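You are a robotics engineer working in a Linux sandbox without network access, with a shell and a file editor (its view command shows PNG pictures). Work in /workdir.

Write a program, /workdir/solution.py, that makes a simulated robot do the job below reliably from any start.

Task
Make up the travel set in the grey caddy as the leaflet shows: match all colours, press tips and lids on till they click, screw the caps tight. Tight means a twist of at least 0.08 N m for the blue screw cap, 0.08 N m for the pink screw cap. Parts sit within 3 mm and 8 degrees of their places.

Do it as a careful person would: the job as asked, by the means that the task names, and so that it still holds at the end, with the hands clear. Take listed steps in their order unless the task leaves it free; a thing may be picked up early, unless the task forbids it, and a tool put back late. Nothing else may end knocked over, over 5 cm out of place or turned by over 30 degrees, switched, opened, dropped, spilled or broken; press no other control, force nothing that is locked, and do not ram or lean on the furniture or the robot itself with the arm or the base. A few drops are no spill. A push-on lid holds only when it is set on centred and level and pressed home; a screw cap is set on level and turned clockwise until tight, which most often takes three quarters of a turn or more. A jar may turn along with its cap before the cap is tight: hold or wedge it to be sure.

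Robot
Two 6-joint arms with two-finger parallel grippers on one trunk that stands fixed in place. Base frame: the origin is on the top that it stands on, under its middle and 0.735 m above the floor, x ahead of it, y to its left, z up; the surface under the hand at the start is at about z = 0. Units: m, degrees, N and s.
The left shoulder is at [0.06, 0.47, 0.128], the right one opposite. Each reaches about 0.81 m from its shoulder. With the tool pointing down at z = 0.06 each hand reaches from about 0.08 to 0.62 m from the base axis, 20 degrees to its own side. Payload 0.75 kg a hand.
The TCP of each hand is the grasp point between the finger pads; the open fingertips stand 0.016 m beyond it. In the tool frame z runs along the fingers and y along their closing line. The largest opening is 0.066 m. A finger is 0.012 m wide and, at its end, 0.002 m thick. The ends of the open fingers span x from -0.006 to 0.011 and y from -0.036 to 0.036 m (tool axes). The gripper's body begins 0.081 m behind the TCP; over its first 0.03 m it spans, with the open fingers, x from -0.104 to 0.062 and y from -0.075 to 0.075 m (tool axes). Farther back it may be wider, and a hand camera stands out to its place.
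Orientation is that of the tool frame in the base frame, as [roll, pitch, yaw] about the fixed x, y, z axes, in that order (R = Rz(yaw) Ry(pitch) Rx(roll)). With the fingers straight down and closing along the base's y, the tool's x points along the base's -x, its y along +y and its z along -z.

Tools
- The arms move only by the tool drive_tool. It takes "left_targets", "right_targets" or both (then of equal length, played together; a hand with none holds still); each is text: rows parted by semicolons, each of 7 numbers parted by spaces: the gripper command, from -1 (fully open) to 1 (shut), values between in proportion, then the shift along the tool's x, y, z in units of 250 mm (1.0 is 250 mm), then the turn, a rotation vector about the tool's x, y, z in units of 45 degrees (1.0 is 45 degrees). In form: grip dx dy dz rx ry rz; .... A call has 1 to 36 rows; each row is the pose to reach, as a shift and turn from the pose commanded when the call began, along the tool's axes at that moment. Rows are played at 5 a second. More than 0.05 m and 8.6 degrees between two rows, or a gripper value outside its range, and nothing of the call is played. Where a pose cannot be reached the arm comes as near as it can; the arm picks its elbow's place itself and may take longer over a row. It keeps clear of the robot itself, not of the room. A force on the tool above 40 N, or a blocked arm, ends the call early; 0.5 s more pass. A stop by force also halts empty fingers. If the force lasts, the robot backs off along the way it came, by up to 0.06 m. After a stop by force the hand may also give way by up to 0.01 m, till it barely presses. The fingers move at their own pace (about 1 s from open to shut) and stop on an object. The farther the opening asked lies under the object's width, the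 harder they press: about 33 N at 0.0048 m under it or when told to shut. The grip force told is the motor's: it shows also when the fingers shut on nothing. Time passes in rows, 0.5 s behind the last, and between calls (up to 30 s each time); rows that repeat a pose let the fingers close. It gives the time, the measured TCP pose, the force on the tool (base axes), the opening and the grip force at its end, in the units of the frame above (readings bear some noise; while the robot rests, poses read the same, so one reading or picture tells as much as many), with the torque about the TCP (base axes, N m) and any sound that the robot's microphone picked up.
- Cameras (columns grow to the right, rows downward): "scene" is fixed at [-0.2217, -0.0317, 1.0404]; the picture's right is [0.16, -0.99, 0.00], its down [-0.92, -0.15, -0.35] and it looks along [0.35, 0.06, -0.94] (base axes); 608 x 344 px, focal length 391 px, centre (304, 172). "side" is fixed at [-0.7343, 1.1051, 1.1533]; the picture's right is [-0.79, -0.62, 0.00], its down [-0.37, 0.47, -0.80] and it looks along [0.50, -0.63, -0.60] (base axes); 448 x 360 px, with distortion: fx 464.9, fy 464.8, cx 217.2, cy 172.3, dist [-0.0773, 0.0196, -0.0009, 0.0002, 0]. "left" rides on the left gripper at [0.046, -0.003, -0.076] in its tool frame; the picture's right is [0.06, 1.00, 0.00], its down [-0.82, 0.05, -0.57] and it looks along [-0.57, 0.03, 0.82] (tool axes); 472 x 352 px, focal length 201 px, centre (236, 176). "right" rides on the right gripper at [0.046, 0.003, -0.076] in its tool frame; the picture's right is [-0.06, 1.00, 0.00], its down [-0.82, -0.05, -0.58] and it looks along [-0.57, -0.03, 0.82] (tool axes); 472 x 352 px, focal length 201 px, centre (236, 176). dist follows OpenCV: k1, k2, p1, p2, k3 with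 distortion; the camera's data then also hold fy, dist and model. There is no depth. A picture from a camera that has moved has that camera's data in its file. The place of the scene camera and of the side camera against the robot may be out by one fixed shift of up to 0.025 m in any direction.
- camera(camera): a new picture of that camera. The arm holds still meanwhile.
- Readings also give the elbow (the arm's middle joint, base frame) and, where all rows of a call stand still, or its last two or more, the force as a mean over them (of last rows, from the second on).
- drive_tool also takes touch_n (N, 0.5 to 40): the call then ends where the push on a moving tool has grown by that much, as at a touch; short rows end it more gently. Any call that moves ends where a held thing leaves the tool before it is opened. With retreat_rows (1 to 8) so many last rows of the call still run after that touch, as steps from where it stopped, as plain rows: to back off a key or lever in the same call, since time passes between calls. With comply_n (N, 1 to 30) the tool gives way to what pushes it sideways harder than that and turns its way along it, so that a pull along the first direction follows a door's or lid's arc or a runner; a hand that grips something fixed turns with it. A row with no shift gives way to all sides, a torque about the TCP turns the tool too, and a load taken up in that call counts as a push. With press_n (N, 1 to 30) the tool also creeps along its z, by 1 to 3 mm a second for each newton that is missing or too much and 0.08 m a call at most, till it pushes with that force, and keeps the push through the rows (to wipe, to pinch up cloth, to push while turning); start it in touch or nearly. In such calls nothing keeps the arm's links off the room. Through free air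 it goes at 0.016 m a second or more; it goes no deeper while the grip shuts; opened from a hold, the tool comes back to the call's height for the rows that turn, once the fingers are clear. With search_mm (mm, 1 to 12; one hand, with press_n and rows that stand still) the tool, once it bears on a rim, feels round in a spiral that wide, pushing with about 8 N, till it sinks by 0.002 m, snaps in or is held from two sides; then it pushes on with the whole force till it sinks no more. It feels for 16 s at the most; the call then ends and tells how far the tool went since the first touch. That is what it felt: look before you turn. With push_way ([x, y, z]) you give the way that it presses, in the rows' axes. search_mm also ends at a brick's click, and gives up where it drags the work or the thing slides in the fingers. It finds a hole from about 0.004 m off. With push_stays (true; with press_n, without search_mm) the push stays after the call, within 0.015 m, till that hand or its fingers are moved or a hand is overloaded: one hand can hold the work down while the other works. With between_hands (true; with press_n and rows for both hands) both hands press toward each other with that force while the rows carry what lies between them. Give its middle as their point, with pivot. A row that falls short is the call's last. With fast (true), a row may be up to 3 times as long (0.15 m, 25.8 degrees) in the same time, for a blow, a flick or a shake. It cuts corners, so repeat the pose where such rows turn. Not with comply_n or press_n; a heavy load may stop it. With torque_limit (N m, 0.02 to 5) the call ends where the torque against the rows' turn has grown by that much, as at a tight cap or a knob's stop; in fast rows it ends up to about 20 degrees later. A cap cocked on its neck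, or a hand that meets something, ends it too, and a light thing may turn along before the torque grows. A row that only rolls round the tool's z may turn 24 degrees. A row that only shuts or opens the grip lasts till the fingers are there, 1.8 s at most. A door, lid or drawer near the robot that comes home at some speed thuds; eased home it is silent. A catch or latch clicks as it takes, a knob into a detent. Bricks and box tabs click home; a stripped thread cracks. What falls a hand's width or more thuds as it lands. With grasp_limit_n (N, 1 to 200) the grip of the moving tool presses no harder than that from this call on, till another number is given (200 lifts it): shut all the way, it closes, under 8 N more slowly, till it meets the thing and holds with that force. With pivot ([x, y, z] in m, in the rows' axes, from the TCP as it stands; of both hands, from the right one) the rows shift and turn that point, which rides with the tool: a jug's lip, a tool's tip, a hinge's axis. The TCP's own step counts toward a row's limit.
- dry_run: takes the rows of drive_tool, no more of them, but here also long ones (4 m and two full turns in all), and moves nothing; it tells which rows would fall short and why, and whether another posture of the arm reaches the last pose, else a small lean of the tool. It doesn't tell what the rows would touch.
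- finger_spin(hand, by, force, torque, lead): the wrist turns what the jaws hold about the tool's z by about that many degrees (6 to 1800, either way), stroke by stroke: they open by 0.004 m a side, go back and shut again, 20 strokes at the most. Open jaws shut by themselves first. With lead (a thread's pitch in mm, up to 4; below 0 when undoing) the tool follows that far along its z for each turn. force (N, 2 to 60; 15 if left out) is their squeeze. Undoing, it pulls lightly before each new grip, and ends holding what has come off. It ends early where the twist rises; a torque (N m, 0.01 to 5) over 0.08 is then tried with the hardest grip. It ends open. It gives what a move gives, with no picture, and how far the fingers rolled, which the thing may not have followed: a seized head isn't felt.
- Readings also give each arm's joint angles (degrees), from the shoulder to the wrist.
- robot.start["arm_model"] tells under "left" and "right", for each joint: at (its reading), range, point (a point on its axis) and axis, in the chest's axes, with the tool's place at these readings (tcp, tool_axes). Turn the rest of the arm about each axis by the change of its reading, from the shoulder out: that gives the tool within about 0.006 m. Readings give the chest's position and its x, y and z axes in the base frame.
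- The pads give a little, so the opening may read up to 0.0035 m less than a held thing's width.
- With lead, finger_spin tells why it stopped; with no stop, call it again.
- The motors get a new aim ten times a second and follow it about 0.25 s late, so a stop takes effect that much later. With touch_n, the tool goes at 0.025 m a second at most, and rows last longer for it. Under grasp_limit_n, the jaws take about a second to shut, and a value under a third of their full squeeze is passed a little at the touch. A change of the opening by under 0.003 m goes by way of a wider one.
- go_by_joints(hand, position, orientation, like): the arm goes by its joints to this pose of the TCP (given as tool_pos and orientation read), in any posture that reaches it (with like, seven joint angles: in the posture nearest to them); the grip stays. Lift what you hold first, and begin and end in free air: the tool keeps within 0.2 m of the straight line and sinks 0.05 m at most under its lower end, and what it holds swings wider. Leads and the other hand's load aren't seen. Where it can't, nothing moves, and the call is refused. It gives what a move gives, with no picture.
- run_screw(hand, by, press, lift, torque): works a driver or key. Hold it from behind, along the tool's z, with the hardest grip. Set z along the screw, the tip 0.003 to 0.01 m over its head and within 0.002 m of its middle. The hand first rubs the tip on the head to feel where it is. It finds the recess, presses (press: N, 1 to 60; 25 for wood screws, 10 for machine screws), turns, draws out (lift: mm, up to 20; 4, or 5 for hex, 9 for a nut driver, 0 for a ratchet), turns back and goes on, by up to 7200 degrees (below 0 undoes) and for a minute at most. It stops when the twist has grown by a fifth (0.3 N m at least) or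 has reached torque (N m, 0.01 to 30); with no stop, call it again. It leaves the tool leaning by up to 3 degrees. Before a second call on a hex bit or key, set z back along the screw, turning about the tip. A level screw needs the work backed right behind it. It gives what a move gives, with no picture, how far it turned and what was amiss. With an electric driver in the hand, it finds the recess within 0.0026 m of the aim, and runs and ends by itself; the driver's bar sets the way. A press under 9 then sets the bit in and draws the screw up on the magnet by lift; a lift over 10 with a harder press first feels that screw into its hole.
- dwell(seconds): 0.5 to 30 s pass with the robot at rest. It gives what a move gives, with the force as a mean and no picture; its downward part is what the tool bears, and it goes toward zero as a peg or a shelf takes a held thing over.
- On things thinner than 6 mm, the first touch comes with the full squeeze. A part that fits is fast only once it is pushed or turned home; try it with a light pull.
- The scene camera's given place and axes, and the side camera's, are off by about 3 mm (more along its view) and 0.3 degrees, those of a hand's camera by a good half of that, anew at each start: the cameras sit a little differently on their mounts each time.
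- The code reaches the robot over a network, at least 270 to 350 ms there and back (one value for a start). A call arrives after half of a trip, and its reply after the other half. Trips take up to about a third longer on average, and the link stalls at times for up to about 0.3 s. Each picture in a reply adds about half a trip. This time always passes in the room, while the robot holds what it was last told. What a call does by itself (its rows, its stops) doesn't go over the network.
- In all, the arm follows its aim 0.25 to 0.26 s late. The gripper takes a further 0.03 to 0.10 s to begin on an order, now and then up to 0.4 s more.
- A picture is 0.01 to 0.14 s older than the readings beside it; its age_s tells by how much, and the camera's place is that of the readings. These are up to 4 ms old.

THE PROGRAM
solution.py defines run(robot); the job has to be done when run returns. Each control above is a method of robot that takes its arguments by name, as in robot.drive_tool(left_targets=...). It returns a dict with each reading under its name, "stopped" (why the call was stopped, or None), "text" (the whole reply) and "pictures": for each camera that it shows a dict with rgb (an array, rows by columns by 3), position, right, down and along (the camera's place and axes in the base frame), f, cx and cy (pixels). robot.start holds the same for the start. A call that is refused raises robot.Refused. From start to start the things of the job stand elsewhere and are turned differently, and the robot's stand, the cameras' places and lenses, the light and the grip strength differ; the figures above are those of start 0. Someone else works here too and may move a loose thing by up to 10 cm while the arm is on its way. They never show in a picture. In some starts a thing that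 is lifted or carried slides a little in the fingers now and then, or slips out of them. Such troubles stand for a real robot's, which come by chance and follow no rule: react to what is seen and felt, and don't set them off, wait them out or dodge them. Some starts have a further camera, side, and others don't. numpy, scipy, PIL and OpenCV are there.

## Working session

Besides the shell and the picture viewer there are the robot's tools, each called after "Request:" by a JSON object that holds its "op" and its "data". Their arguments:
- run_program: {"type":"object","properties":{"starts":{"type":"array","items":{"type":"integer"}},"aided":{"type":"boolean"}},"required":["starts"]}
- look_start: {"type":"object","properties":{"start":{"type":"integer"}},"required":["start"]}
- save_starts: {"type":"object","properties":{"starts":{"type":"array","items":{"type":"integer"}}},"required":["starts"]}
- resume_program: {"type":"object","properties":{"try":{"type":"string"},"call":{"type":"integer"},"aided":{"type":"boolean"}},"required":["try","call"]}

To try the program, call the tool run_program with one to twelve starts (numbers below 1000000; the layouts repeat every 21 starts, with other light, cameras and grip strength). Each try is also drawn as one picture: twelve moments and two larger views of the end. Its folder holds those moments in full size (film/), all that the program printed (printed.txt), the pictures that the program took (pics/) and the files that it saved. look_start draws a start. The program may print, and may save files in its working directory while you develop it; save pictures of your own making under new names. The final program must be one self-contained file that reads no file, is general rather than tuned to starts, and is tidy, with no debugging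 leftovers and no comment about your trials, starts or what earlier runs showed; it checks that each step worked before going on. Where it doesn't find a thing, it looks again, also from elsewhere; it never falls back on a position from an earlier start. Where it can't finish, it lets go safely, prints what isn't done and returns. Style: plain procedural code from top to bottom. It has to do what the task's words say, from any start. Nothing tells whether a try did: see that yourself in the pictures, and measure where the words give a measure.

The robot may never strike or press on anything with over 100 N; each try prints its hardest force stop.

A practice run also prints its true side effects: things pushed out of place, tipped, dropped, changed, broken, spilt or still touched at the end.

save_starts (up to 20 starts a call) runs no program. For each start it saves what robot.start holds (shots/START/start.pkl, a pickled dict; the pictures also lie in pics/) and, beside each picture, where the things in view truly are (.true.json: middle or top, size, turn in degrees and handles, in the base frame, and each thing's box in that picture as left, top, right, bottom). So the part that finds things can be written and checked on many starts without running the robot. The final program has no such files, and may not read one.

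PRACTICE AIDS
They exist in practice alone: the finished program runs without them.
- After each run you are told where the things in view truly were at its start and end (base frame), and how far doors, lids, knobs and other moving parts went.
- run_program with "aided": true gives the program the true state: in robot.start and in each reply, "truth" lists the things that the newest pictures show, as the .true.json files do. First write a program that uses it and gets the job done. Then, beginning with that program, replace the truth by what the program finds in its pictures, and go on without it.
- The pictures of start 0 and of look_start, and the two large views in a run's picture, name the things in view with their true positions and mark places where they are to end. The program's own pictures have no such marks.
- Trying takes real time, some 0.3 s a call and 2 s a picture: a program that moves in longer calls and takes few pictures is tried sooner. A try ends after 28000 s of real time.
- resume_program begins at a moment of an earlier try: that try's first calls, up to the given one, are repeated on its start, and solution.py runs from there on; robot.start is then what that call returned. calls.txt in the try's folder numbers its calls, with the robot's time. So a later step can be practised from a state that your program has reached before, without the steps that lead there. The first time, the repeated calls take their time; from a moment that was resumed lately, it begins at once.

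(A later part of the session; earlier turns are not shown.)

```bash
cd /workdir; ls; wc -l src/*; ls runs | tail -20; grep -n "def stroke" -A75 src/7_handle.py
```

```text
__pycache__
build.sh
crop.py
dev
mock.py
mont.py
pics
resume.txt
runs
shots
solution.py
src
start0
t1.py
t10.py
t100.py
t101.py
t102.py
t103.py
t104.py
t105.py
t11.py
t12.py
t13.py
t14.py
t15.py
t16.py
t17.py
t18.py
t19.py
t2.py
t20.py
t21.py
t22.py
t23.py
t24.py
t25.py
t26.py
t27.py
t28.py
t29.py
t3.py
t30.py
t31.py
t32.py
t33.py
t34.py
t35.py
t36.py
t37.py
t38.py
t39.py
t4.py
t40.py
t41.py
t42.py
t43.py
t44.py
t45.py
t46.py
t47.py
t5.py
t50.py
t51.py
t52.py
t53.py
t54.py
t55.py
t56.py
t57.py
t58.py
t59.py
t6.py
t60.py
t61.py
t62.py
t63.py
t64.py
t65.py
t66.py
t67.py
t68.py
t69.py
t7.py
t70.py
t71.py
t72.py
t73.py
t74.py
t75.py
t76.py
t77.py
t78.py
t79.py
t8.py
t80.py
t81.py
t82.py
t83.py
t84.py
t85.py
t86.py
t87.py
t88.py
t89.py
t9.py
t90.py
t91.py
t92.py
t93.py
t94.py
t95.py
t96.py
t97.py
t98.py
t99.py
truth.py
tt.py
v
   164 src/1_geom.py
   194 src/2_shapes.py
   315 src/3_move.py
   216 src/4_see.py
   395 src/5_find.py
   234 src/6_plan.py
   737 src/7_handle.py
   161 src/9_run.py
  2416 total
025_start53
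025_start56
026_start100
026_start101
026_start102
026_start103
026_start105
026_start106
026_start107
026_start108
026_start109
026_start110
026_start111
026_start20
027_start106
028_start101
029_start43
029_start45
029_start48
029_start51
650:def stroke(hand, steps, twists):
651-    """Turns the held cap on by so many steps; tells whether it has come tight."""
652-    arm = arms[hand]
653-    axis = place[arm['part']][:3, 3]
654-    for _ in range(steps):
655-        twist_by(hand, axis, CAP_STEP)
656-        tight = np.median(twists) + TIGHT_TWIST
657-        if arm['twist'] > tight - 0.02:
658-            twist_by(hand, axis, CAP_STEP / 3)
659-            if arm['twist'] > tight:
660-                return True
661-        twists.append(arm['twist'])
662-        if length((place[arm['part']][:3, 3] - axis)[:2]) > 0.004 or not within_range(arm['q'] + [0, 0, 0, 0, 0, -SIDE[hand] * 1.5 * CAP_STEP]):
663-            break
664-    return False
665-
666-
667-def screw(name):
668-    """Turns a cap that sits on its neck, stroke by stroke, till it is tight."""
669-    hand, first, steps = free_arc(name)
670-    dbg('SCREW', name, hand, first / DEG, steps)
671-    if not hand:
672-        raise Trouble('no hand can turn the %s' % name)
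673-    plan = {'hand': hand, 'pinch': CAP_PINCH, 'slant': 0, 'spin': 0, 'opening': CAP_OPENING}
674-    arm, twists = arms[hand], [0.06]
675-    place[name] = shift(*place[name][:3, 3]) @ turn(Z, first)
676-    grip(name, plan)
677-    for _ in range(int(np.ceil(60 / steps))):
678-        axis, start = place[name][:2, 3], arm['q'][5]
679-        tight = stroke(hand, steps, twists)
680-        if tight:
681-            break
682-        open_up(hand, CAP_OPENING)
683-        place[name] = shift(*axis, place[name][Z, 3]) @ turn(Z, first)
684-        back = np.r_[arm['aim'][:5], start]
685-        play(hand, rows_along(hand, [arm['aim'], back], 0.05, 22 * DEG) + [back], fast=True)
686-        glide(hand, grasp_pose(name, plan))
687-        trim(hand, grasp_pose(name, plan), [0, 0, 0.012], 0.9 * MM, 3)
688-        shut_on(name, plan)
689-    let_go(hand, CAP_OPENING)
690-    height = height_in_seat(name, look(hand))
691-    dbg('  tight', tight, height)
692-    if height is None:
693-        status[name] = 'lost'
694-    if not tight or height is not None and height > 2.5 * MM:
695-        raise Trouble('the %s does not come tight' % name)
696-    session['fast'].add(name)
697-    status[name] = 'done'
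698-
699-
700-def places_to_leave(hand):
701-    """Poses in which the held part can be left as it is held, the best first; one from a holder goes back there if it can."""
702-    arm = arms[hand]
703-    name = arm['part']
704-    turns = turn(Z, np.arange(0, 360, SYMMETRY.get(kind(name), 30)) * DEG)
705-    goals = np.concatenate([[arm['origin']], *(stop @ turns for spot in free_spots(name, hand) for stop in resting_poses(name, spot))])
706-    tools = goals @ inverse(arm['hold'])
707-    costs = comfort(hand, np.stack([tools, raised(tools, 0.05)], 1), arm['width'] + 0.01, all_but(name), 1)
708-    costs += (lean(tools @ turn(X, np.pi)) / (40 * DEG)) ** 2 + lean(goals) + 20 * lean(goals) * (name == 'case')
709-    costs[0] += -9 if name in HELD_UPRIGHT and lean(goals[0]) < 10 * DEG else 3
710-    return [goals[k] for k in np.argsort(costs)[:2] if np.isfinite(costs[k])]
711-
712-
713-def recover(hand):
714-    """Frees the hand after a trouble; a loose part that it still holds is set down in a safe place."""
715-    arm = arms[hand]
716-    name = arm['part']
717-    if name and status[name] == 'loose' and holding(hand):
718-        for goal in places_to_leave(hand) + [dropped(name, place[name])]:
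719-            try:
720-                glide(hand, raised(tool_pose(hand), 0.03 * (place[name][Z, 3] < SAFE_HEIGHT)))
721-                return set_down(hand, goal)
722-            except Trouble as trouble:
723-                dbg('  while putting back:', trouble)
724-                if not arm['part'] or not holding(hand):
725-                    break
```

```bash
cd /workdir; cp -r src /tmp/src_bak10; cat src/7_handle.py
```

```text
# ---------------------------------------------------------------- keeping track

# Per part: what it goes into or onto, where it sits there, and how far that lies under the mouth.
SEATS = {'blue bottle': ('caddy', (*POCKETS['blue bottle'], 8), 20), 'pink bottle': ('caddy', (*POCKETS['pink bottle'], 8), 20),
         'blue tip': ('blue bottle', (0, 0, 59), 7), 'pink tip': ('pink bottle', (0, 0, 59), 7),
         'blue cap': ('blue bottle', (0, 0, 55), 13.5), 'pink cap': ('pink bottle', (0, 0, 55), 13.5),
         'case': ('caddy', (*POCKETS['case'], 22), 6),
         'green lid': ('case', (*WELLS['green lid'], 9), 8), 'white lid': ('case', (*WELLS['white lid'], 9), 8),
         'mirror': ('caddy', (*POCKETS['mirror'], 10), 18), 'applicator': ('caddy', (*POCKETS['applicator'], 8), 20)}
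SNAPPING = ('tip', 'lid')
SEARCH_GRID = np.mgrid[0:0.37:0.18, -0.425:0.43:0.17, 0:1].reshape(3, -1).T

# How each part stands: 'lost', 'loose', 'started' (in its seat, but not home or not fast) or 'done'.
status = {}


def seat_of(name):
    host, spot, _ = SEATS[name]
    return place[host] @ shift(*np.array(spot) * MM)


def turn_in_seat(name):
    """The nearest turn about its axis with which the part fits its seat."""
    angle, step = heading(inverse(seat_of(name)) @ place[name]), SYMMETRY.get(kind(name), 0) * DEG
    return np.round(angle / step) * step if step else angle


def move_with_riders(name, frame):
    for rider, (host, _, _) in SEATS.items():
        if host == name and status[rider] in ('started', 'done'):
            move_with_riders(rider, frame @ inverse(place[name]) @ place[rider])
    place[name] = pose(Rotation.from_matrix(frame[:3, :3]).as_matrix(), frame[:3, 3])


def refit_caddy(view, riders=()):
    """Finds the caddy again, near its place or wherever it has got to; tells whether it showed."""
    before, trials = place['caddy'], []
    for afar in (False, True):
        if afar:
            found = trials[0]['share'] < 0.65 and caddy_in(view, least=0.35)
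            if not found:
                break
            move_with_riders('caddy', found['pose'])
        level = upright(raised(place['caddy'], -place['caddy'][Z, 3]))
        trials.append(fit('caddy', level, [view], (3, 3, 1, 0.4, 0.4, 2), start=place['caddy'], reaches=(8, 5, 3, 2, 1.5), riders=riders))
        dbg('  caddy', afar, trials[-1]['share'], trials[-1]['count'], trials[-1]['move'])
    found = max(trials, key=lambda trial: trial['count'])
    shown = (found['share'] - 0.4) * found['count'] > 7
    session['astray'] = not shown and (session['astray'] or found['total'] > 60)
    move_with_riders('caddy', found['pose'] if shown else before)
    return shown


def sight_seat(name, view):
    """Finds the caddy and, within the play of its pocket, what the part goes onto; tells whether they showed."""
    hosts = {SEATS[name][0]} - {'caddy'}
    if not refit_caddy(view, hosts):
        return False
    for host in hosts:
        found = fit(host, seat_of(host) @ turn(Z, turn_in_seat(host)), [view], (0.25, 0.25, 0.1, 0.5, 0.5, 0.5), reaches=(4, 3, 2, 1.5))
        dbg('  host', host, found['share'], found['count'], found['move'])
        move_with_riders(host, found['pose'])
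    return True


def height_in_seat(name, view):
    """How far above home the part stands in its seat; None if it doesn't show there."""
    if name not in session['offered'] or status.get(SEATS[name][0], 'done') != 'done' or not sight_seat(name, view):
        return None
    seat = seat_of(name) @ turn(Z, turn_in_seat(name))
    if edge_on(name, seat, view):
        return None
    sliding = kind(name) not in ('cap', *SNAPPING)
    sway = 2 if sliding else 0.7
    trials = [fit(name, raised(seat, height * MM), [view], (0.4, 0.4, 1.5, sway, sway, 0.6), reaches=(3, 2, 1.5))
              for height in np.arange(0, 0.75 * SEATS[name][2], 3)]
    found = max(trials, key=lambda trial: trial['count'] * trial['share'])
    if sliding and found['count'] * found['share'] < 1.3 * trials[0]['count'] * trials[0]['share'] + 4:
        found = trials[0]
    free = fit(name, found['pose'], [view], (3, 3, 3, 6, 6, 6), centre_of(name, found['pose']), reaches=(6, 4, 3, 2, 1.5))
    dbg('  in seat', name, found['share'], found['count'], 'free', free['count'], free['move'], offset(found['pose'], seat) / [MM, MM, MM, DEG, DEG, DEG])
    frame = found['pose']
    shown = found['share'] > (0.55 if sliding else 0.4) and found['count'] > 8 and free['count'] < 1.4 * found['count'] + 8
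    if kind(name) == 'tip':
        # A bare neck has much the outline of a tip, but its bore is dark and it lacks the nozzle.
        (bore, rim), weight = ring_tones(view, raised(seat, 7 * MM), (2.5, 6.2), all_but(name))
        gain, area = coverage(name, seat, [view], [evidence(view, name)])
        frame = frame if shown else raised(seat, 2 * MM)
        shown = (np.median(rim) - np.median(bore) < 0.31 if weight else shown) and gain > -0.6 * area - 8
        dbg('  bare', np.median(rim) - np.median(bore), weight, gain, area)
    if not shown:
        return None
    move_with_riders(name, frame)
    return frame[Z, 3] - seat[Z, 3]


def judge(name, view, leeway=3.5):
    """Sets the part's status if it shows in its seat; tells whether it does."""
    height = height_in_seat(name, view)
    if height is not None:
        home_will_do = kind(name) not in ('cap', *SNAPPING)
        status[name] = 'done' if name in session['fast'] or home_will_do and height < leeway * MM else 'started'
    return height is not None


def convincing(found):
    return bool(found) and found['share'] > max(0.5, 0.95 - found['filled']) and found['filled'] > 0.2 and found['count'] > 12


def review(name, view):
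    """Brings a loose part's place up to date as far as this view shows it; tells whether it lay as thought."""
    frames = shift(*np.mgrid[-10:11:2, -10:11:2, 0:1].reshape(3, -1) * MM) @ place[name]
    starts = [place[name]] + [frames[coverage(name, frames, [view], [evidence(view, name)], 3)[0].argmax()]] * (name != 'mirror')
    trials = [fit(name, frame, [view], (3, 3, 1, 0.5, 0.5, 2), centre_of(name, frame), reaches=(4, 3, 2, 1.5)) for frame in starts]
    found = trials[0] if trials[0]['share'] > 0.65 else max(trials, key=lambda trial: trial['count'])
    dbg('  review', name, found['share'], found['count'], offset(found['pose'], place[name])[:3] / MM)
    if trials[0]['total'] < 12:
        return True
    if found['share'] > 0.45:
        place[name] = found['pose']
        return True
    found = locate(name, [view])
    if convincing(found):
        place[name] = found['pose']
    else:
        status[name] = 'lost'
    return False


def review_around(point, view):
    """Reviews the loose parts near the point; tells whether they all lay as thought."""
    held = arms[view['hand']]['part']
    near = [name for name in SEATS if status[name] == 'loose' and name != held and length((place[name][:3, 3] - point)[:2]) < 0.13]
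    return all([review(name, view) for name in near])


def mirror_by_corners(view, expected, track):
    """Edge-on, the held mirror is a strip with a step in tone at each corner; these tell how it sits within its plane."""
    def corners(frames):
        local = mapped(inverse(view['camera']) @ frames, np.array([(-24, 0, 0), (24, 0, 0), (24, 0, 58), (-24, 0, 58)]) * MM)
        at = pixels(view, local)
        picks = np.stack([at[..., 1].argmin(-1), length(local).argmin(-1), at[..., 1].argmax(-1)], -1)
        return np.take_along_axis(at, picks[..., None], -2)

    rows = np.arange(len(view['rgb']))
    line = np.c_[np.interp(rows, *corners(expected).T[::-1]), rows]
    tones = sum(sample(view['rgb'], line + [k, 0]) for k in (-1, 0, 1)) / 3
    drops = length(np.roll(tones, 1, 0) + np.roll(tones, 2, 0) - np.roll(tones, -1, 0) - np.roll(tones, -2, 0)) / 2
    steps = np.clip((drops - 16) / 16, 0, 1) * (drops >= np.roll(drops, 1)) * (drops > np.roll(drops, -1))
    nearby = (steps * np.exp(-((rows[:, None] - rows) / 2.2) ** 2)).max(1)
    moves = np.mgrid[-3.75:22:0.75, -8:8.1:0.8, -24:24.1:1.2].reshape(3, -1)
    frames = track @ shift(moves[0] * MM, 0, moves[1] * MM) @ turn(Y, moves[2] * DEG) @ inverse(track) @ expected
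    ends = corners(frames)[..., 1]
    crossed = (np.interp(ends[:, 1:] - 5, rows, np.cumsum(steps)) - np.interp(ends[:, :2] + 6, rows, np.cumsum(steps))).clip(0).sum(1)
    oddness = np.log1p((moves.T / [3, 1.2, 2.5]) ** 2).sum(1)
    merit = np.interp(ends, rows, nearby).sum(1) - 0.5 * crossed - 0.17 * oddness + 0.45 * (oddness < 0.01)
    dbg('  corners', moves[:, merit.argmax()], merit.max(), np.interp(ends[merit.argmax()], rows, nearby), crossed[merit.argmax()])
    return frames[merit.argmax()]


def refit_held(hand, view, way=-UP, slides=(3, 6, 9), swings=()):
    """Follows the held part. It may have slid this way or turned in the fingers, but that counts only if it fits far better."""
    arm = arms[hand]
    name, expected, across = arm['part'], view['tool'] @ arm['anchor'], view['tool'][:3, Y]
    pivot = view['tool'] @ shift(PAD_MIDDLE, 0, 0.011)
    way = unit(way - across * (way @ across))
    track = pose(np.c_[way, across, np.cross(way, across)], pivot[:3, 3])
    if edge_on(name, expected, view):
        expected, slides, swings = mirror_by_corners(view, expected, track), (), ()
        arm['anchor'] = inverse(view['tool']) @ expected
    best = fit(name, expected, [view], (0.3, 0.3, 0.1, 0.1, 0.2, 0.3), pivot, reaches=(3, 2, 1.5))
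    dbg('  held', name, best['share'], best['count'], best['move'])
    slid = [fit(name, shift(*way * slide * MM) @ expected, [view], (2, 0.3, 0.3, 0.1, 0.2, 0.3), track, reaches=(4, 3, 2, 1.5))
            for slide in slides]
    swung = [fit(name, expected, [view], (2, 0.3, 4, 0.2, 6, 1), pivot, pivot @ turn(Y, swing * DEG) @ inverse(pivot) @ best['pose'], (7, 5, 3, 2, 1.5))
             for swing in swings]
    axle = pose(expected[:3, :3], pivot[:3, 3])
    rolled = [fit(name, expected, [view], (0.5, 0.3, 0.3, 0.3, 0.3, 5), axle, axle @ turn(Z, roll * DEG) @ inverse(axle) @ expected, (7, 5, 3, 2, 1.5))
              for roll in (-8, 0, 8) if name == 'case']
    jumped = []
    if best['share'] < 0.15 and name != 'mirror':
        moves = np.mgrid[-45:46:15, -10:11:2, -8:9:2].reshape(3, 7, -1)
        frames = pivot @ shift(moves[1] * MM, 0, moves[2] * MM) @ turn(Y, moves[0] * DEG) @ inverse(pivot) @ expected
        picks = coverage(name, frames, [view], [evidence(view, name)], 3)[0].argmax(1)
        jumped = [fit(name, expected, [view], (5, 0.3, 5, 0.3, 20, 1), pivot, row[k]) for row, k in zip(frames, picks)]
    for trials, least, better in ((slid, 0.5, 1.3), (rolled, 0.4, 1.1), (swung, 0.72, 1.3), (jumped, 0.6, 4)):
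        found = max(trials, key=lambda trial: trial['count'] * trial['share'], default=best)
        if found['share'] > least and found['count'] > better * best['count'] + 5:
            dbg('  SLID', found['share'], found['count'], offset(found['pose'], expected) / [MM, MM, MM, DEG, DEG, DEG])
            best, arm['anchor'] = found, inverse(view['tool']) @ found['pose']
    place[name], arm['hold'] = best['pose'], inverse(view['tool']) @ best['pose']


def sideways(hand):
    """The level direction along the finger pads."""
    return unit(np.cross(tool_pose(hand)[:3, Y], UP))


def side_looks(hand, tool):
    """Views from either side of a tool pose, which itself has the mirror edge-on."""
    for side in (1, -1):
        goal = overhead(hand, tool @ shift(y=0.05 * side), arms[hand]['opening'])
        if within_range(goal) and plan_path(hand, arms[hand]['q'], goal, arms[hand]['opening']):
            travel(hand, goal)
            yield look(hand)


def look_at(point, taken):
    """A new view of the point, or None if no hand gets there."""
    for hand, q in viewpoints(point, taken)[:4]:
        try:
            park(other_hand(hand))
            travel(hand, q, OPEN)
            stay(hand)
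            return look(hand)
        except Trouble:
            continue
    return None


def hunt_caddy():
    last, views = place['caddy'][:3, 3], []
    for point in [last] * 3 + sorted(SEARCH_GRID, key=lambda point: length(point - last)):
        view = look_at(point, views)
        if view and refit_caddy(view):
            return
        views += [view] * bool(view)
    raise Trouble('the caddy is not to be seen')


def hunt(name):
    """Looks for a lost part from several sides: first round where it last was, then all over the table."""
    last = middle_of(name, dropped(name, place[name])) if name in place else place['caddy'][:3, 3]
    points = [last] * 3 + sorted(SEARCH_GRID, key=lambda point: length(point - last))
    views, checked = [], [last]
    while points:
        point = points.pop(0)
        view = look_at(point, sum(session['vain'][name], views))
        if not view:
            continue
        views.append(view)
        if length(point - place['caddy'][:3, 3]) < 0.15 and judge(name, view):
            return
        review_around(point, view)
        if len(views) > 1 and any(part == name and locate_holder(board, views[-3:], 0.5) for board, (part, _) in HOLDERS.items()):
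            return
        found = locate(name, views)
        dbg('  hunt', name, point / MM, found and (middle_of(name, found['pose']) / MM, found['share'], found['filled'], found['count'], found['views']))
        if convincing(found) and found['views'] > 1:
            place[name], status[name] = found['pose'], 'loose'
            session['fast'].discard(name)
            session['offered'].discard(name)
            return
        if found and found['share'] > 0.35 and length(middle_of(name, found['pose']) - checked).min() > 0.03:
            checked.append(middle_of(name, found['pose']))
            points[:0] = checked[-1:] * 2
    session['vain'][name].append([{'camera': view['camera']} for view in views])
    raise Trouble('the %s is not to be seen' % name)


# ---------------------------------------------------------------- handling parts

# Per kind of part, on its way in: its tilt, how far its low edge starts short of the wall, how far that edge stands out,
# the push against the wall, how deep it is led then, the least depth at which it is truly in, and where its corner points.
ENTRIES = {'bottle': (9, 2.2, 16, 1.0, 5, 15, 45), 'tip': (13, 1.6, 4.2, 0.7, 5, 3, 0), 'cap': (5, -1.2, 11, 0.5, 8, 4.7, 0),
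           'case': (7, 2.5, 33, 1.0, 5, 3.3, 45), 'lid': (7, -2, 14.5, 0.9, 5, 3.5, 0),
           'mirror': (13, 4.2, 22.6, 0.9, 5, 10, 25), 'applicator': (12, 2, 5.9, 0.8, 5, 13, 0)}
ENTRY_UNITS = np.array([DEG, MM, MM, 1, MM, MM, DEG])
CAP_PINCH, CAP_OPENING, CAP_STEP = (-2.5, 21, 8, 23), 0.034, 24 * DEG
# A cap is tight when it resists by this much more than it does while running down its thread.
TIGHT_TWIST = 0.095


def grasp_pose(name, plan):
    return place[name] @ inverse(hold_of(plan['pinch'], plan['slant'], plan['spin']))


def between_pads(name, hold, plan):
    """A part's pose in the tool once the pads have squared it up."""
< truncated lines 282-429 >
    if not np.isfinite(costs).any():
        raise Trouble('the %s cannot go in as it is held' % name)
    return ways[np.argsort(costs)[:np.isfinite(costs).sum()]]


def hover(name, plan, way, height):
    """The tool pose that holds the part's low edge this high over the mouth."""
    tilt, back, reach = (ENTRIES[kind(name)] * ENTRY_UNITS)[:3]
    return leaning(mouth_of(name, plan), way, back, reach * np.sin(tilt) + height, tilt) @ inverse(arms[plan['hand']]['hold'])


def sight_work(hand, swings=()):
    """Looks at the held part and at its seat; tells whether the seat showed."""
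    arm, view = arms[hand], look(hand)
    name = arm['part']
    refit_held(hand, view, swings=swings)
    if kind(name) in HOLLOW and view['camera'][Z, 3] > place[name][Z, 3] + 0.04 and wrong_way_round(name, place[name], [view], 0.45):
        arm.update({key: turned_over(name, arm[key]) for key in ('hold', 'anchor', 'origin')})
        raise Trouble('the %s is upside down' % name)
    shown = sight_seat(name, view)
    if session['astray']:
        raise Trouble('the caddy is not where it was')
    return shown


def come_down(name, plan, way):
    """Brings the part close over the mouth; tells whether it has met nothing on the way."""
    hand = plan['hand']
    for height in (0.013, 0.009, 0.005)[2 * (kind(name) != 'cap'):]:
        glide(hand, hover(name, plan, way, height), 0.04)
        if touching(hand):
            return False
    return True


def lead_in(name, plan, way):
    """Dips the part's low edge into the mouth, slides it to the wall, and straightens it on the way down."""
    hand, mouth = plan['hand'], mouth_of(name, plan)
    tilt, back, _, strength, depth = (ENTRIES[kind(name)] * ENTRY_UNITS)[:5]
    slide, stiff = way * np.sign(back), outward(hand, mouth[:3, 3])
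    push = strength * (slide + 1.2 * stiff * (slide @ stiff))
    dbg('  hover', rel(name, plan, way))
    for level in np.array([0, -1.5, -3]) * MM:
        bear(hand, leaning(mouth, way, back, level, tilt), -2 * UP, 2 if level else 3)
        dbg('  dip', rel(name, plan, way), arms[hand]['push'])
        if arms[hand]['push'] > 2.4:
            break
    bear(hand, leaning(mouth, way, 0, level, tilt), push - 2 * UP, 4)
    dbg('  slide', rel(name, plan, way), arms[hand]['push'])
    bear(hand, raised(mouth, level - 0.001), push - 2.5 * UP, 5)
    dbg('  straight', rel(name, plan, way), arms[hand]['push'])
    bear(hand, raised(mouth, -depth), 0.2 * push - UP, 3)
    dbg('  sink', rel(name, plan, way), arms[hand]['push'])


def lower(name, plan):
    """Takes the part on down toward its seat till it meets resistance."""
    hand, depth = plan['hand'], SEATS[name][2] * MM
    for level in np.r_[np.arange(sunk(name) + 0.005, depth - 0.002, 0.005), depth]:
        if kind(name) in ('cap', *SNAPPING) or arms[hand]['push'] > 6:
            break
        bear(hand, raised(mouth_of(name, plan), -level), -(3 if level == depth else 1) * UP, 2)
        dbg('  lower', rel(name, plan), arms[hand]['push'])


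def bottle_hangs_on(name, view):
    """Whether the cap has caught the thread after all, so that its bottle has come up with it."""
    bottle = SEATS[name][0]
    refit_held(view['hand'], view)
    sight_seat(name, view)
    hanging = place[name] @ shift(z=-(SEATS[name][1][Z] + 5) * MM)
    hanging = hanging @ turn(Z, heading(inverse(hanging) @ place[bottle]))
    stands = fit(bottle, place[bottle], [view], (0.4, 0.4, 0.2, 1, 1, 1), reaches=(4, 3, 2, 1.5))
    hangs = fit(bottle, hanging, [view], (0.4, 0.4, 0.7, 1.5, 1.5, 1.5), pose(position=place[name][:3, 3]), reaches=(4, 3, 2, 1.5))
    dbg('  hangs', hangs['share'], hangs['count'], 'stands', stands['share'], stands['count'])
    return hangs['share'] > 0.8 and hangs['count'] > 1.4 * stands['count'] + 4


def insert(name, plan):
    """Brings the held part over its seat and into it; further tries lean another way and aim a little aside."""
    hand = plan['hand']
    arm = arms[hand]
    over_nozzle = 0.017 * (kind(name) == 'cap')
    session['offered'].add(name)
    for _ in range(2):
        before = place['caddy']
        travel(hand, overhead(hand, hover(name, plan, ways_in(name, plan)[0], 0.022 + over_nozzle), arm['width']))
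        shown = sight_work(hand)
        if length(place['caddy'][:3, 3] - before[:3, 3]) < 0.012:
            break
    ways = ways_in(name, plan)
    dbg('  way', ways[0], outward(hand, seat_of(name)[:3, 3]))
    if sunk(name) < -0.04 - over_nozzle:
        travel(hand, joints_for(hand, hover(name, plan, ways[0], 0.02 + over_nozzle)))
    if not shown:
        glide(hand, hover(name, plan, ways[0], over_nozzle + 0.01))
        shown = sight_work(hand)
    for attempt, aside in enumerate((0, 0, 2, -2, 3.5, -3.5)):
        way, plan['aside'] = ways[attempt % 2 % len(ways)], sideways(hand) * aside * MM
        if over_nozzle and sunk(name) < -0.012:
            trim(hand, hover(name, plan, way, over_nozzle + 0.004), arm['hold'][:3, 3], 1.2 * MM)
        free = come_down(name, plan, way)
        if not sight_work(hand, (-28, -14, 0, 14, 28) * (attempt > 0)) and not shown:
            raise Trouble('the seat of the %s does not show' % name)
        if free:
            trim(hand, hover(name, plan, way, 0.004 if over_nozzle else 0.003), arm['hold'][:3, 3], 0.9 * MM)
        early = (tool_pose(hand) - hover(name, plan, way, 0))[Z, 3]
        if not touching(hand):
            lead_in(name, plan, way)
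        elif 0 < early < 0.008:
            dbg('  EARLY', early / MM, arm['push'])
            arm['anchor'] = arm['hold'] = inverse(tool_pose(hand)) @ raised(tool_pose(hand) @ arm['anchor'], -early)
        if sunk(name) > 2.5 * MM:
            lower(name, plan)
        if sunk(name) > ENTRIES[kind(name)][5] * MM or name in session['fast']:
            return
        glide(hand, raised(tool_pose(hand), max(sunk(name), 0) + 0.005))
        if over_nozzle and bottle_hangs_on(name, look(hand)):
            return bear(hand, raised(seat_of(name), 0.005) @ turn(Z, plan['turn']), -2 * UP, 5)
        if not ready(name):
            break
    raise Trouble('the %s does not go in' % name)


def press_home(name, plan):
    """Presses a tip or lid till it clicks, as hard as the arm is stiff enough for, lets go of the part and looks how it stands."""
    hand = plan['hand']
    status[name] = 'started'
    most = min(0.04 / length(give(hand, place[name], UP)[:3]), 29)
    for force in np.unique(np.minimum((7, 12, 18, 24, 29), most)):
        if kind(name) in SNAPPING and name not in session['fast']:
            bear(hand, raised(mouth_of(name, plan), -sunk(name)), -force * UP, 3)
            dbg('  press', force, rel(name, plan), arms[hand]['push'])
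    leeway = 3.5 if sunk(name) > (SEATS[name][2] - 3) * MM else 1.5
    let_go(hand, plan['release'])
    if not any(judge(name, view, leeway) for view in (side_looks(hand, tool_pose(hand)) if name == 'mirror' else [look(hand)])):
        status[name] = 'done' if name in session['fast'] else 'lost'


def shove(name, hand, tool, step):
    """Pushes a part along the ground with the shut fingertips."""
    before = middle_of(name, place[name])
    session['tried'].append((name, tool))
    session['moved'].append(name)
    park(other_hand(hand))
    travel(hand, overhead(hand, raised(tool, 0.04), SHUT), SHUT)
    views = [look(hand)]
    refit_caddy(views[0])
    travel(hand, joints_for(hand, raised(tool, 0.04)))
    for height in (0.015, 0):
        views.append(look(hand))
        sight_part(name, views)
        if length(middle_of(name, place[name]) - before) > 0.012:
            raise Trouble('the %s lies otherwise than it seemed' % name)
        goal = shift(*(middle_of(name, place[name]) - before) * [1, 1, 0]) @ tool
        trim(hand, raised(goal, height), [PAD_MIDDLE, 0, FINGERTIP], MM, 2)
    place[name], status[name] = dropped(name, shift(*step) @ place[name]), 'lost'
    glide(hand, shift(*step + 0.004 * unit(step)) @ tool_pose(hand), 0.025, free=False)
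    glide(hand, shift(*0.04 * UP - 0.005 * unit(step)) @ tool_pose(hand))


def deliver(name, aside=False):
    """Takes a loose part to its seat, or to a better place."""
    plan = plan_for(name, aside)
    dbg('PLAN', name, plan and {key: value for key, value in plan.items() if key not in ('pinch', 'twin')}, plan and plan['pinch'][:4], 'from', middle_of(name, place[name]) / MM, lean(place[name]) / DEG)
    push = plan_shove(name, plan['effort'] - 6 - 2 * session['moved'].count(name) if plan else np.inf)
    dbg('SHOVE', push and (push[0], push[1][:3, 3] / MM, push[1][:3, Z], push[2] / MM))
    if push:
        return shove(name, *push)
    if not plan:
        status[name] = 'lost'
        raise Trouble('no hand can take the %s' % name)
    hand, place[name] = plan['hand'], place[name] @ plan['twin']
    grip(name, plan)
    refit_held(hand, look(hand), sideways(hand), (-3, 3))
    glide(hand, raised(tool_pose(hand), 0.03))
    if 'stop' in plan:
        session['moved'].append(name)
        set_down(hand, plan['stop'] @ turn(Z, plan['turn']))
    else:
        insert(name, plan)
        press_home(name, plan)


def push_again(name):
    """Grips a part that has stuck on its way in and pushes it on; if that fails, it is to be put in anew."""
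    grasps = [grasp for hand in HANDS for grasp in grasps_of(name, place[name], hand, all_but(name), 2)]
    if not grasps:
        raise Trouble('no hand can take the %s' % name)
    plan = min(grasps, key=lambda grasp: grasp['cost'])
    grip(name, plan)
    plan.update(turn=turn_in_seat(name), release=plan['opening'])
    lower(name, plan)
    press_home(name, plan)
    if status[name] == 'started':
        status[name] = 'loose'


def free_arc(name):
    """The hand that can turn the cap farthest in one stroke, the cap's heading at the start, and the number of steps."""
    hold, best = hold_of(CAP_PINCH, 0, 0), (None, 0, 0)
    for hand in sorted(HANDS, key=parked):
        q = np.tile(joints_for(hand, upright(place[name]) @ inverse(hold)), (27, 1))
        q[:, 5] = -SIDE[hand] * np.linspace(-13, 13, 27) * CAP_STEP / 2
        tools = tool_pose(hand, q)
        good = comfort(hand, np.stack([tools, raised(tools, 0.04)], 1), CAP_OPENING, all_but(name, name.replace('cap', 'tip'))) < 5
        for first in np.flatnonzero(good):
            steps = (np.r_[good[first:], False].argmin() - 1) // 2
            if steps > best[2] + 2 * (best[0] not in (None, hand)):
                best = hand, heading(tools[first] @ hold), steps
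    return best


def twist_by(hand, axis, angle):
    """Turns the held cap clockwise about this upright axis while pressing it down."""
    cap = place[arms[hand]['part']]
    bear(hand, shift(*axis[:2], cap[Z, 3]) @ turn(Z, heading(cap) - angle), -5 * UP, int(np.ceil(abs(angle) / (8.1 * DEG))))
    dbg('  twist', heading(cap) / DEG, (place[arms[hand]['part']][:3, 3] - axis) / MM, arms[hand]['twist'], arms[hand]['push'], arms[hand]['width'] / MM)


def stroke(hand, steps, twists):
    """Turns the held cap on by so many steps; tells whether it has come tight."""
    arm = arms[hand]
    axis = place[arm['part']][:3, 3]
    for _ in range(steps):
        twist_by(hand, axis, CAP_STEP)
        tight = np.median(twists) + TIGHT_TWIST
        if arm['twist'] > tight - 0.02:
            twist_by(hand, axis, CAP_STEP / 3)
            if arm['twist'] > tight:
                return True
        twists.append(arm['twist'])
        if length((place[arm['part']][:3, 3] - axis)[:2]) > 0.004 or not within_range(arm['q'] + [0, 0, 0, 0, 0, -SIDE[hand] * 1.5 * CAP_STEP]):
            break
    return False


def screw(name):
    """Turns a cap that sits on its neck, stroke by stroke, till it is tight."""
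    hand, first, steps = free_arc(name)
    dbg('SCREW', name, hand, first / DEG, steps)
    if not hand:
        raise Trouble('no hand can turn the %s' % name)
    plan = {'hand': hand, 'pinch': CAP_PINCH, 'slant': 0, 'spin': 0, 'opening': CAP_OPENING}
    arm, twists = arms[hand], [0.06]
    place[name] = shift(*place[name][:3, 3]) @ turn(Z, first)
    grip(name, plan)
    for _ in range(int(np.ceil(60 / steps))):
        axis, start = place[name][:2, 3], arm['q'][5]
        tight = stroke(hand, steps, twists)
        if tight:
            break
        open_up(hand, CAP_OPENING)
        place[name] = shift(*axis, place[name][Z, 3]) @ turn(Z, first)
        back = np.r_[arm['aim'][:5], start]
        play(hand, rows_along(hand, [arm['aim'], back], 0.05, 22 * DEG) + [back], fast=True)
        glide(hand, grasp_pose(name, plan))
        trim(hand, grasp_pose(name, plan), [0, 0, 0.012], 0.9 * MM, 3)
        shut_on(name, plan)
    let_go(hand, CAP_OPENING)
    height = height_in_seat(name, look(hand))
    dbg('  tight', tight, height)
    if height is None:
        status[name] = 'lost'
    if not tight or height is not None and height > 2.5 * MM:
        raise Trouble('the %s does not come tight' % name)
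    session['fast'].add(name)
    status[name] = 'done'


def places_to_leave(hand):
    """Poses in which the held part can be left as it is held, the best first; one from a holder goes back there if it can."""
    arm = arms[hand]
    name = arm['part']
    turns = turn(Z, np.arange(0, 360, SYMMETRY.get(kind(name), 30)) * DEG)
    goals = np.concatenate([[arm['origin']], *(stop @ turns for spot in free_spots(name, hand) for stop in resting_poses(name, spot))])
    tools = goals @ inverse(arm['hold'])
    costs = comfort(hand, np.stack([tools, raised(tools, 0.05)], 1), arm['width'] + 0.01, all_but(name), 1)
    costs += (lean(tools @ turn(X, np.pi)) / (40 * DEG)) ** 2 + lean(goals) + 20 * lean(goals) * (name == 'case')
    costs[0] += -9 if name in HELD_UPRIGHT and lean(goals[0]) < 10 * DEG else 3
    return [goals[k] for k in np.argsort(costs)[:2] if np.isfinite(costs[k])]


def recover(hand):
    """Frees the hand after a trouble; a loose part that it still holds is set down in a safe place."""
    arm = arms[hand]
    name = arm['part']
    if name and status[name] == 'loose' and holding(hand):
        for goal in places_to_leave(hand) + [dropped(name, place[name])]:
            try:
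                glide(hand, raised(tool_pose(hand), 0.03 * (place[name][Z, 3] < SAFE_HEIGHT)))
                return set_down(hand, goal)
            except Trouble as trouble:
                dbg('  while putting back:', trouble)
                if not arm['part'] or not holding(hand):
                    break
    if name:
        status[name] = 'lost'
        place[name] = place[name] if holding(hand) else dropped(name, place[name])
    try:
        if arm['part'] or arm['opening'] == 0:
            arm['part'] = None
            stay(hand, min(arm['width'] + 0.012, OPEN))
        low = clearance(hand, arm['q'], arm['width'], {'table': pose()}, None, SAFE_HEIGHT)[0]
        if low < SAFE_HEIGHT - 0.01:
            glide(hand, raised(tool_pose(hand), min(SAFE_HEIGHT - low, 0.04)))
    except Trouble as trouble:
        print(trouble)
```

```bash
cd /workdir; cat t105.py; export OMP_NUM_THREADS=1; python3 t105.py | tail -50 | cut -c1-220
```

```text
import glob,re,sys
for f in sorted(glob.glob('runs/02[2369]*/dbg.txt')):
    seq=None
    for l in open(f):
        w=l.split()
        if 'SCREW' in l:
            if seq: print(f[5:-8],'UNFINISHED',seq[-14:])
            seq=[]
        elif seq is not None and len(w)>3 and w[2]=='twist': seq.append(round(float(w[-3])*100))
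        elif seq is not None and 'tight' in l or seq and 'TROUBLE' in l:
            early=[(i,t) for i,t in enumerate(seq[:-2]) if t>=13]
            if early or 'TROUBLE' in l or len(seq)<10: print(f[5:-8].replace('start',''),len(seq),early,seq[-7:],' '.join(w[2:])[:30])
            else: print(seq[-2:],end=' ',file=sys.stderr)
            seq=None
022_11 33 [(29, 18), (30, 14)] [6, 9, 7, 18, 14, 29, 29] tight True 0.00
022_9 32 [(29, 13)] [2, 6, 8, 7, 13, 37, 40] tight True None
023_10 33 [(29, 15), (30, 15)] [4, 7, 2, 15, 15, 33, 16] tight True -0.00
023_17 31 [(5, 13)] [7, 4, 10, 5, 6, 16, 24] tight True -0.00
023_17 33 [(29, 17), (30, 15)] [3, 6, 6, 17, 15, 36, 26] tight True 0.00
023_18 33 [(29, 14)] [6, 3, 7, 14, 11, 33, 24] tight True 0.00
023_8 34 [(29, 16), (30, 15), (31, 20)] [6, 3, 16, 15, 20, 10, 5] TROUBLE pink cap the left arm 
023_8 2 [] [34, 20] tight True -0.00
026_105 32 [(29, 14)] [6, 7, 5, 5, 14, 35, 35] tight True -0.00
026_107 34 [(30, 28)] [4, 5, 10, 28, 12, 21, 28] tight True -0.00
026_107 32 [(29, 13)] [7, 3, 5, 6, 13, 30, 24] tight True -0.00
026_108 34 [(29, 14), (30, 24), (31, 14)] [5, 8, 14, 24, 14, 21, 28] tight True 0.00
026_110 34 [(30, 22), (31, 13)] [8, 7, 11, 22, 13, 20, 36] tight True -0.00
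026_20 32 [(29, 13)] [10, 5, 6, 2, 13, 33, 25] tight True -0.00
029_43 32 [(20, 13)] [5, 6, 7, 4, 12, 28, 18] tight True -0.00
029_45 34 [(29, 18), (31, 27)] [8, 4, 18, 7, 27, 14, 12] TROUBLE blue cap the right arm
029_45 2 [] [14, 24] tight True -0.00[15, 34] [15, 22] [15, 19] [29, 43] [14, 17] [20, 39] [15, 19] [15, 17] [20, 22] [16, 19] [16, 20] [15, 17] [16, 17] [18, 31] [18, 34] [17, 24] [34, 40] [22, 27] [14, 20] [16, 20] [16, 17] [17, 18] [14, 41] [15, 16] [38, 24] [17, 22] [13, 19] [17, 24] [18, 19] [14, 21] [15, 21] [15, 18] [21, 21] [21, 27] [15, 18] [20, 29] [14, 19] [20, 35] [14, 18] [14, 17] 
```

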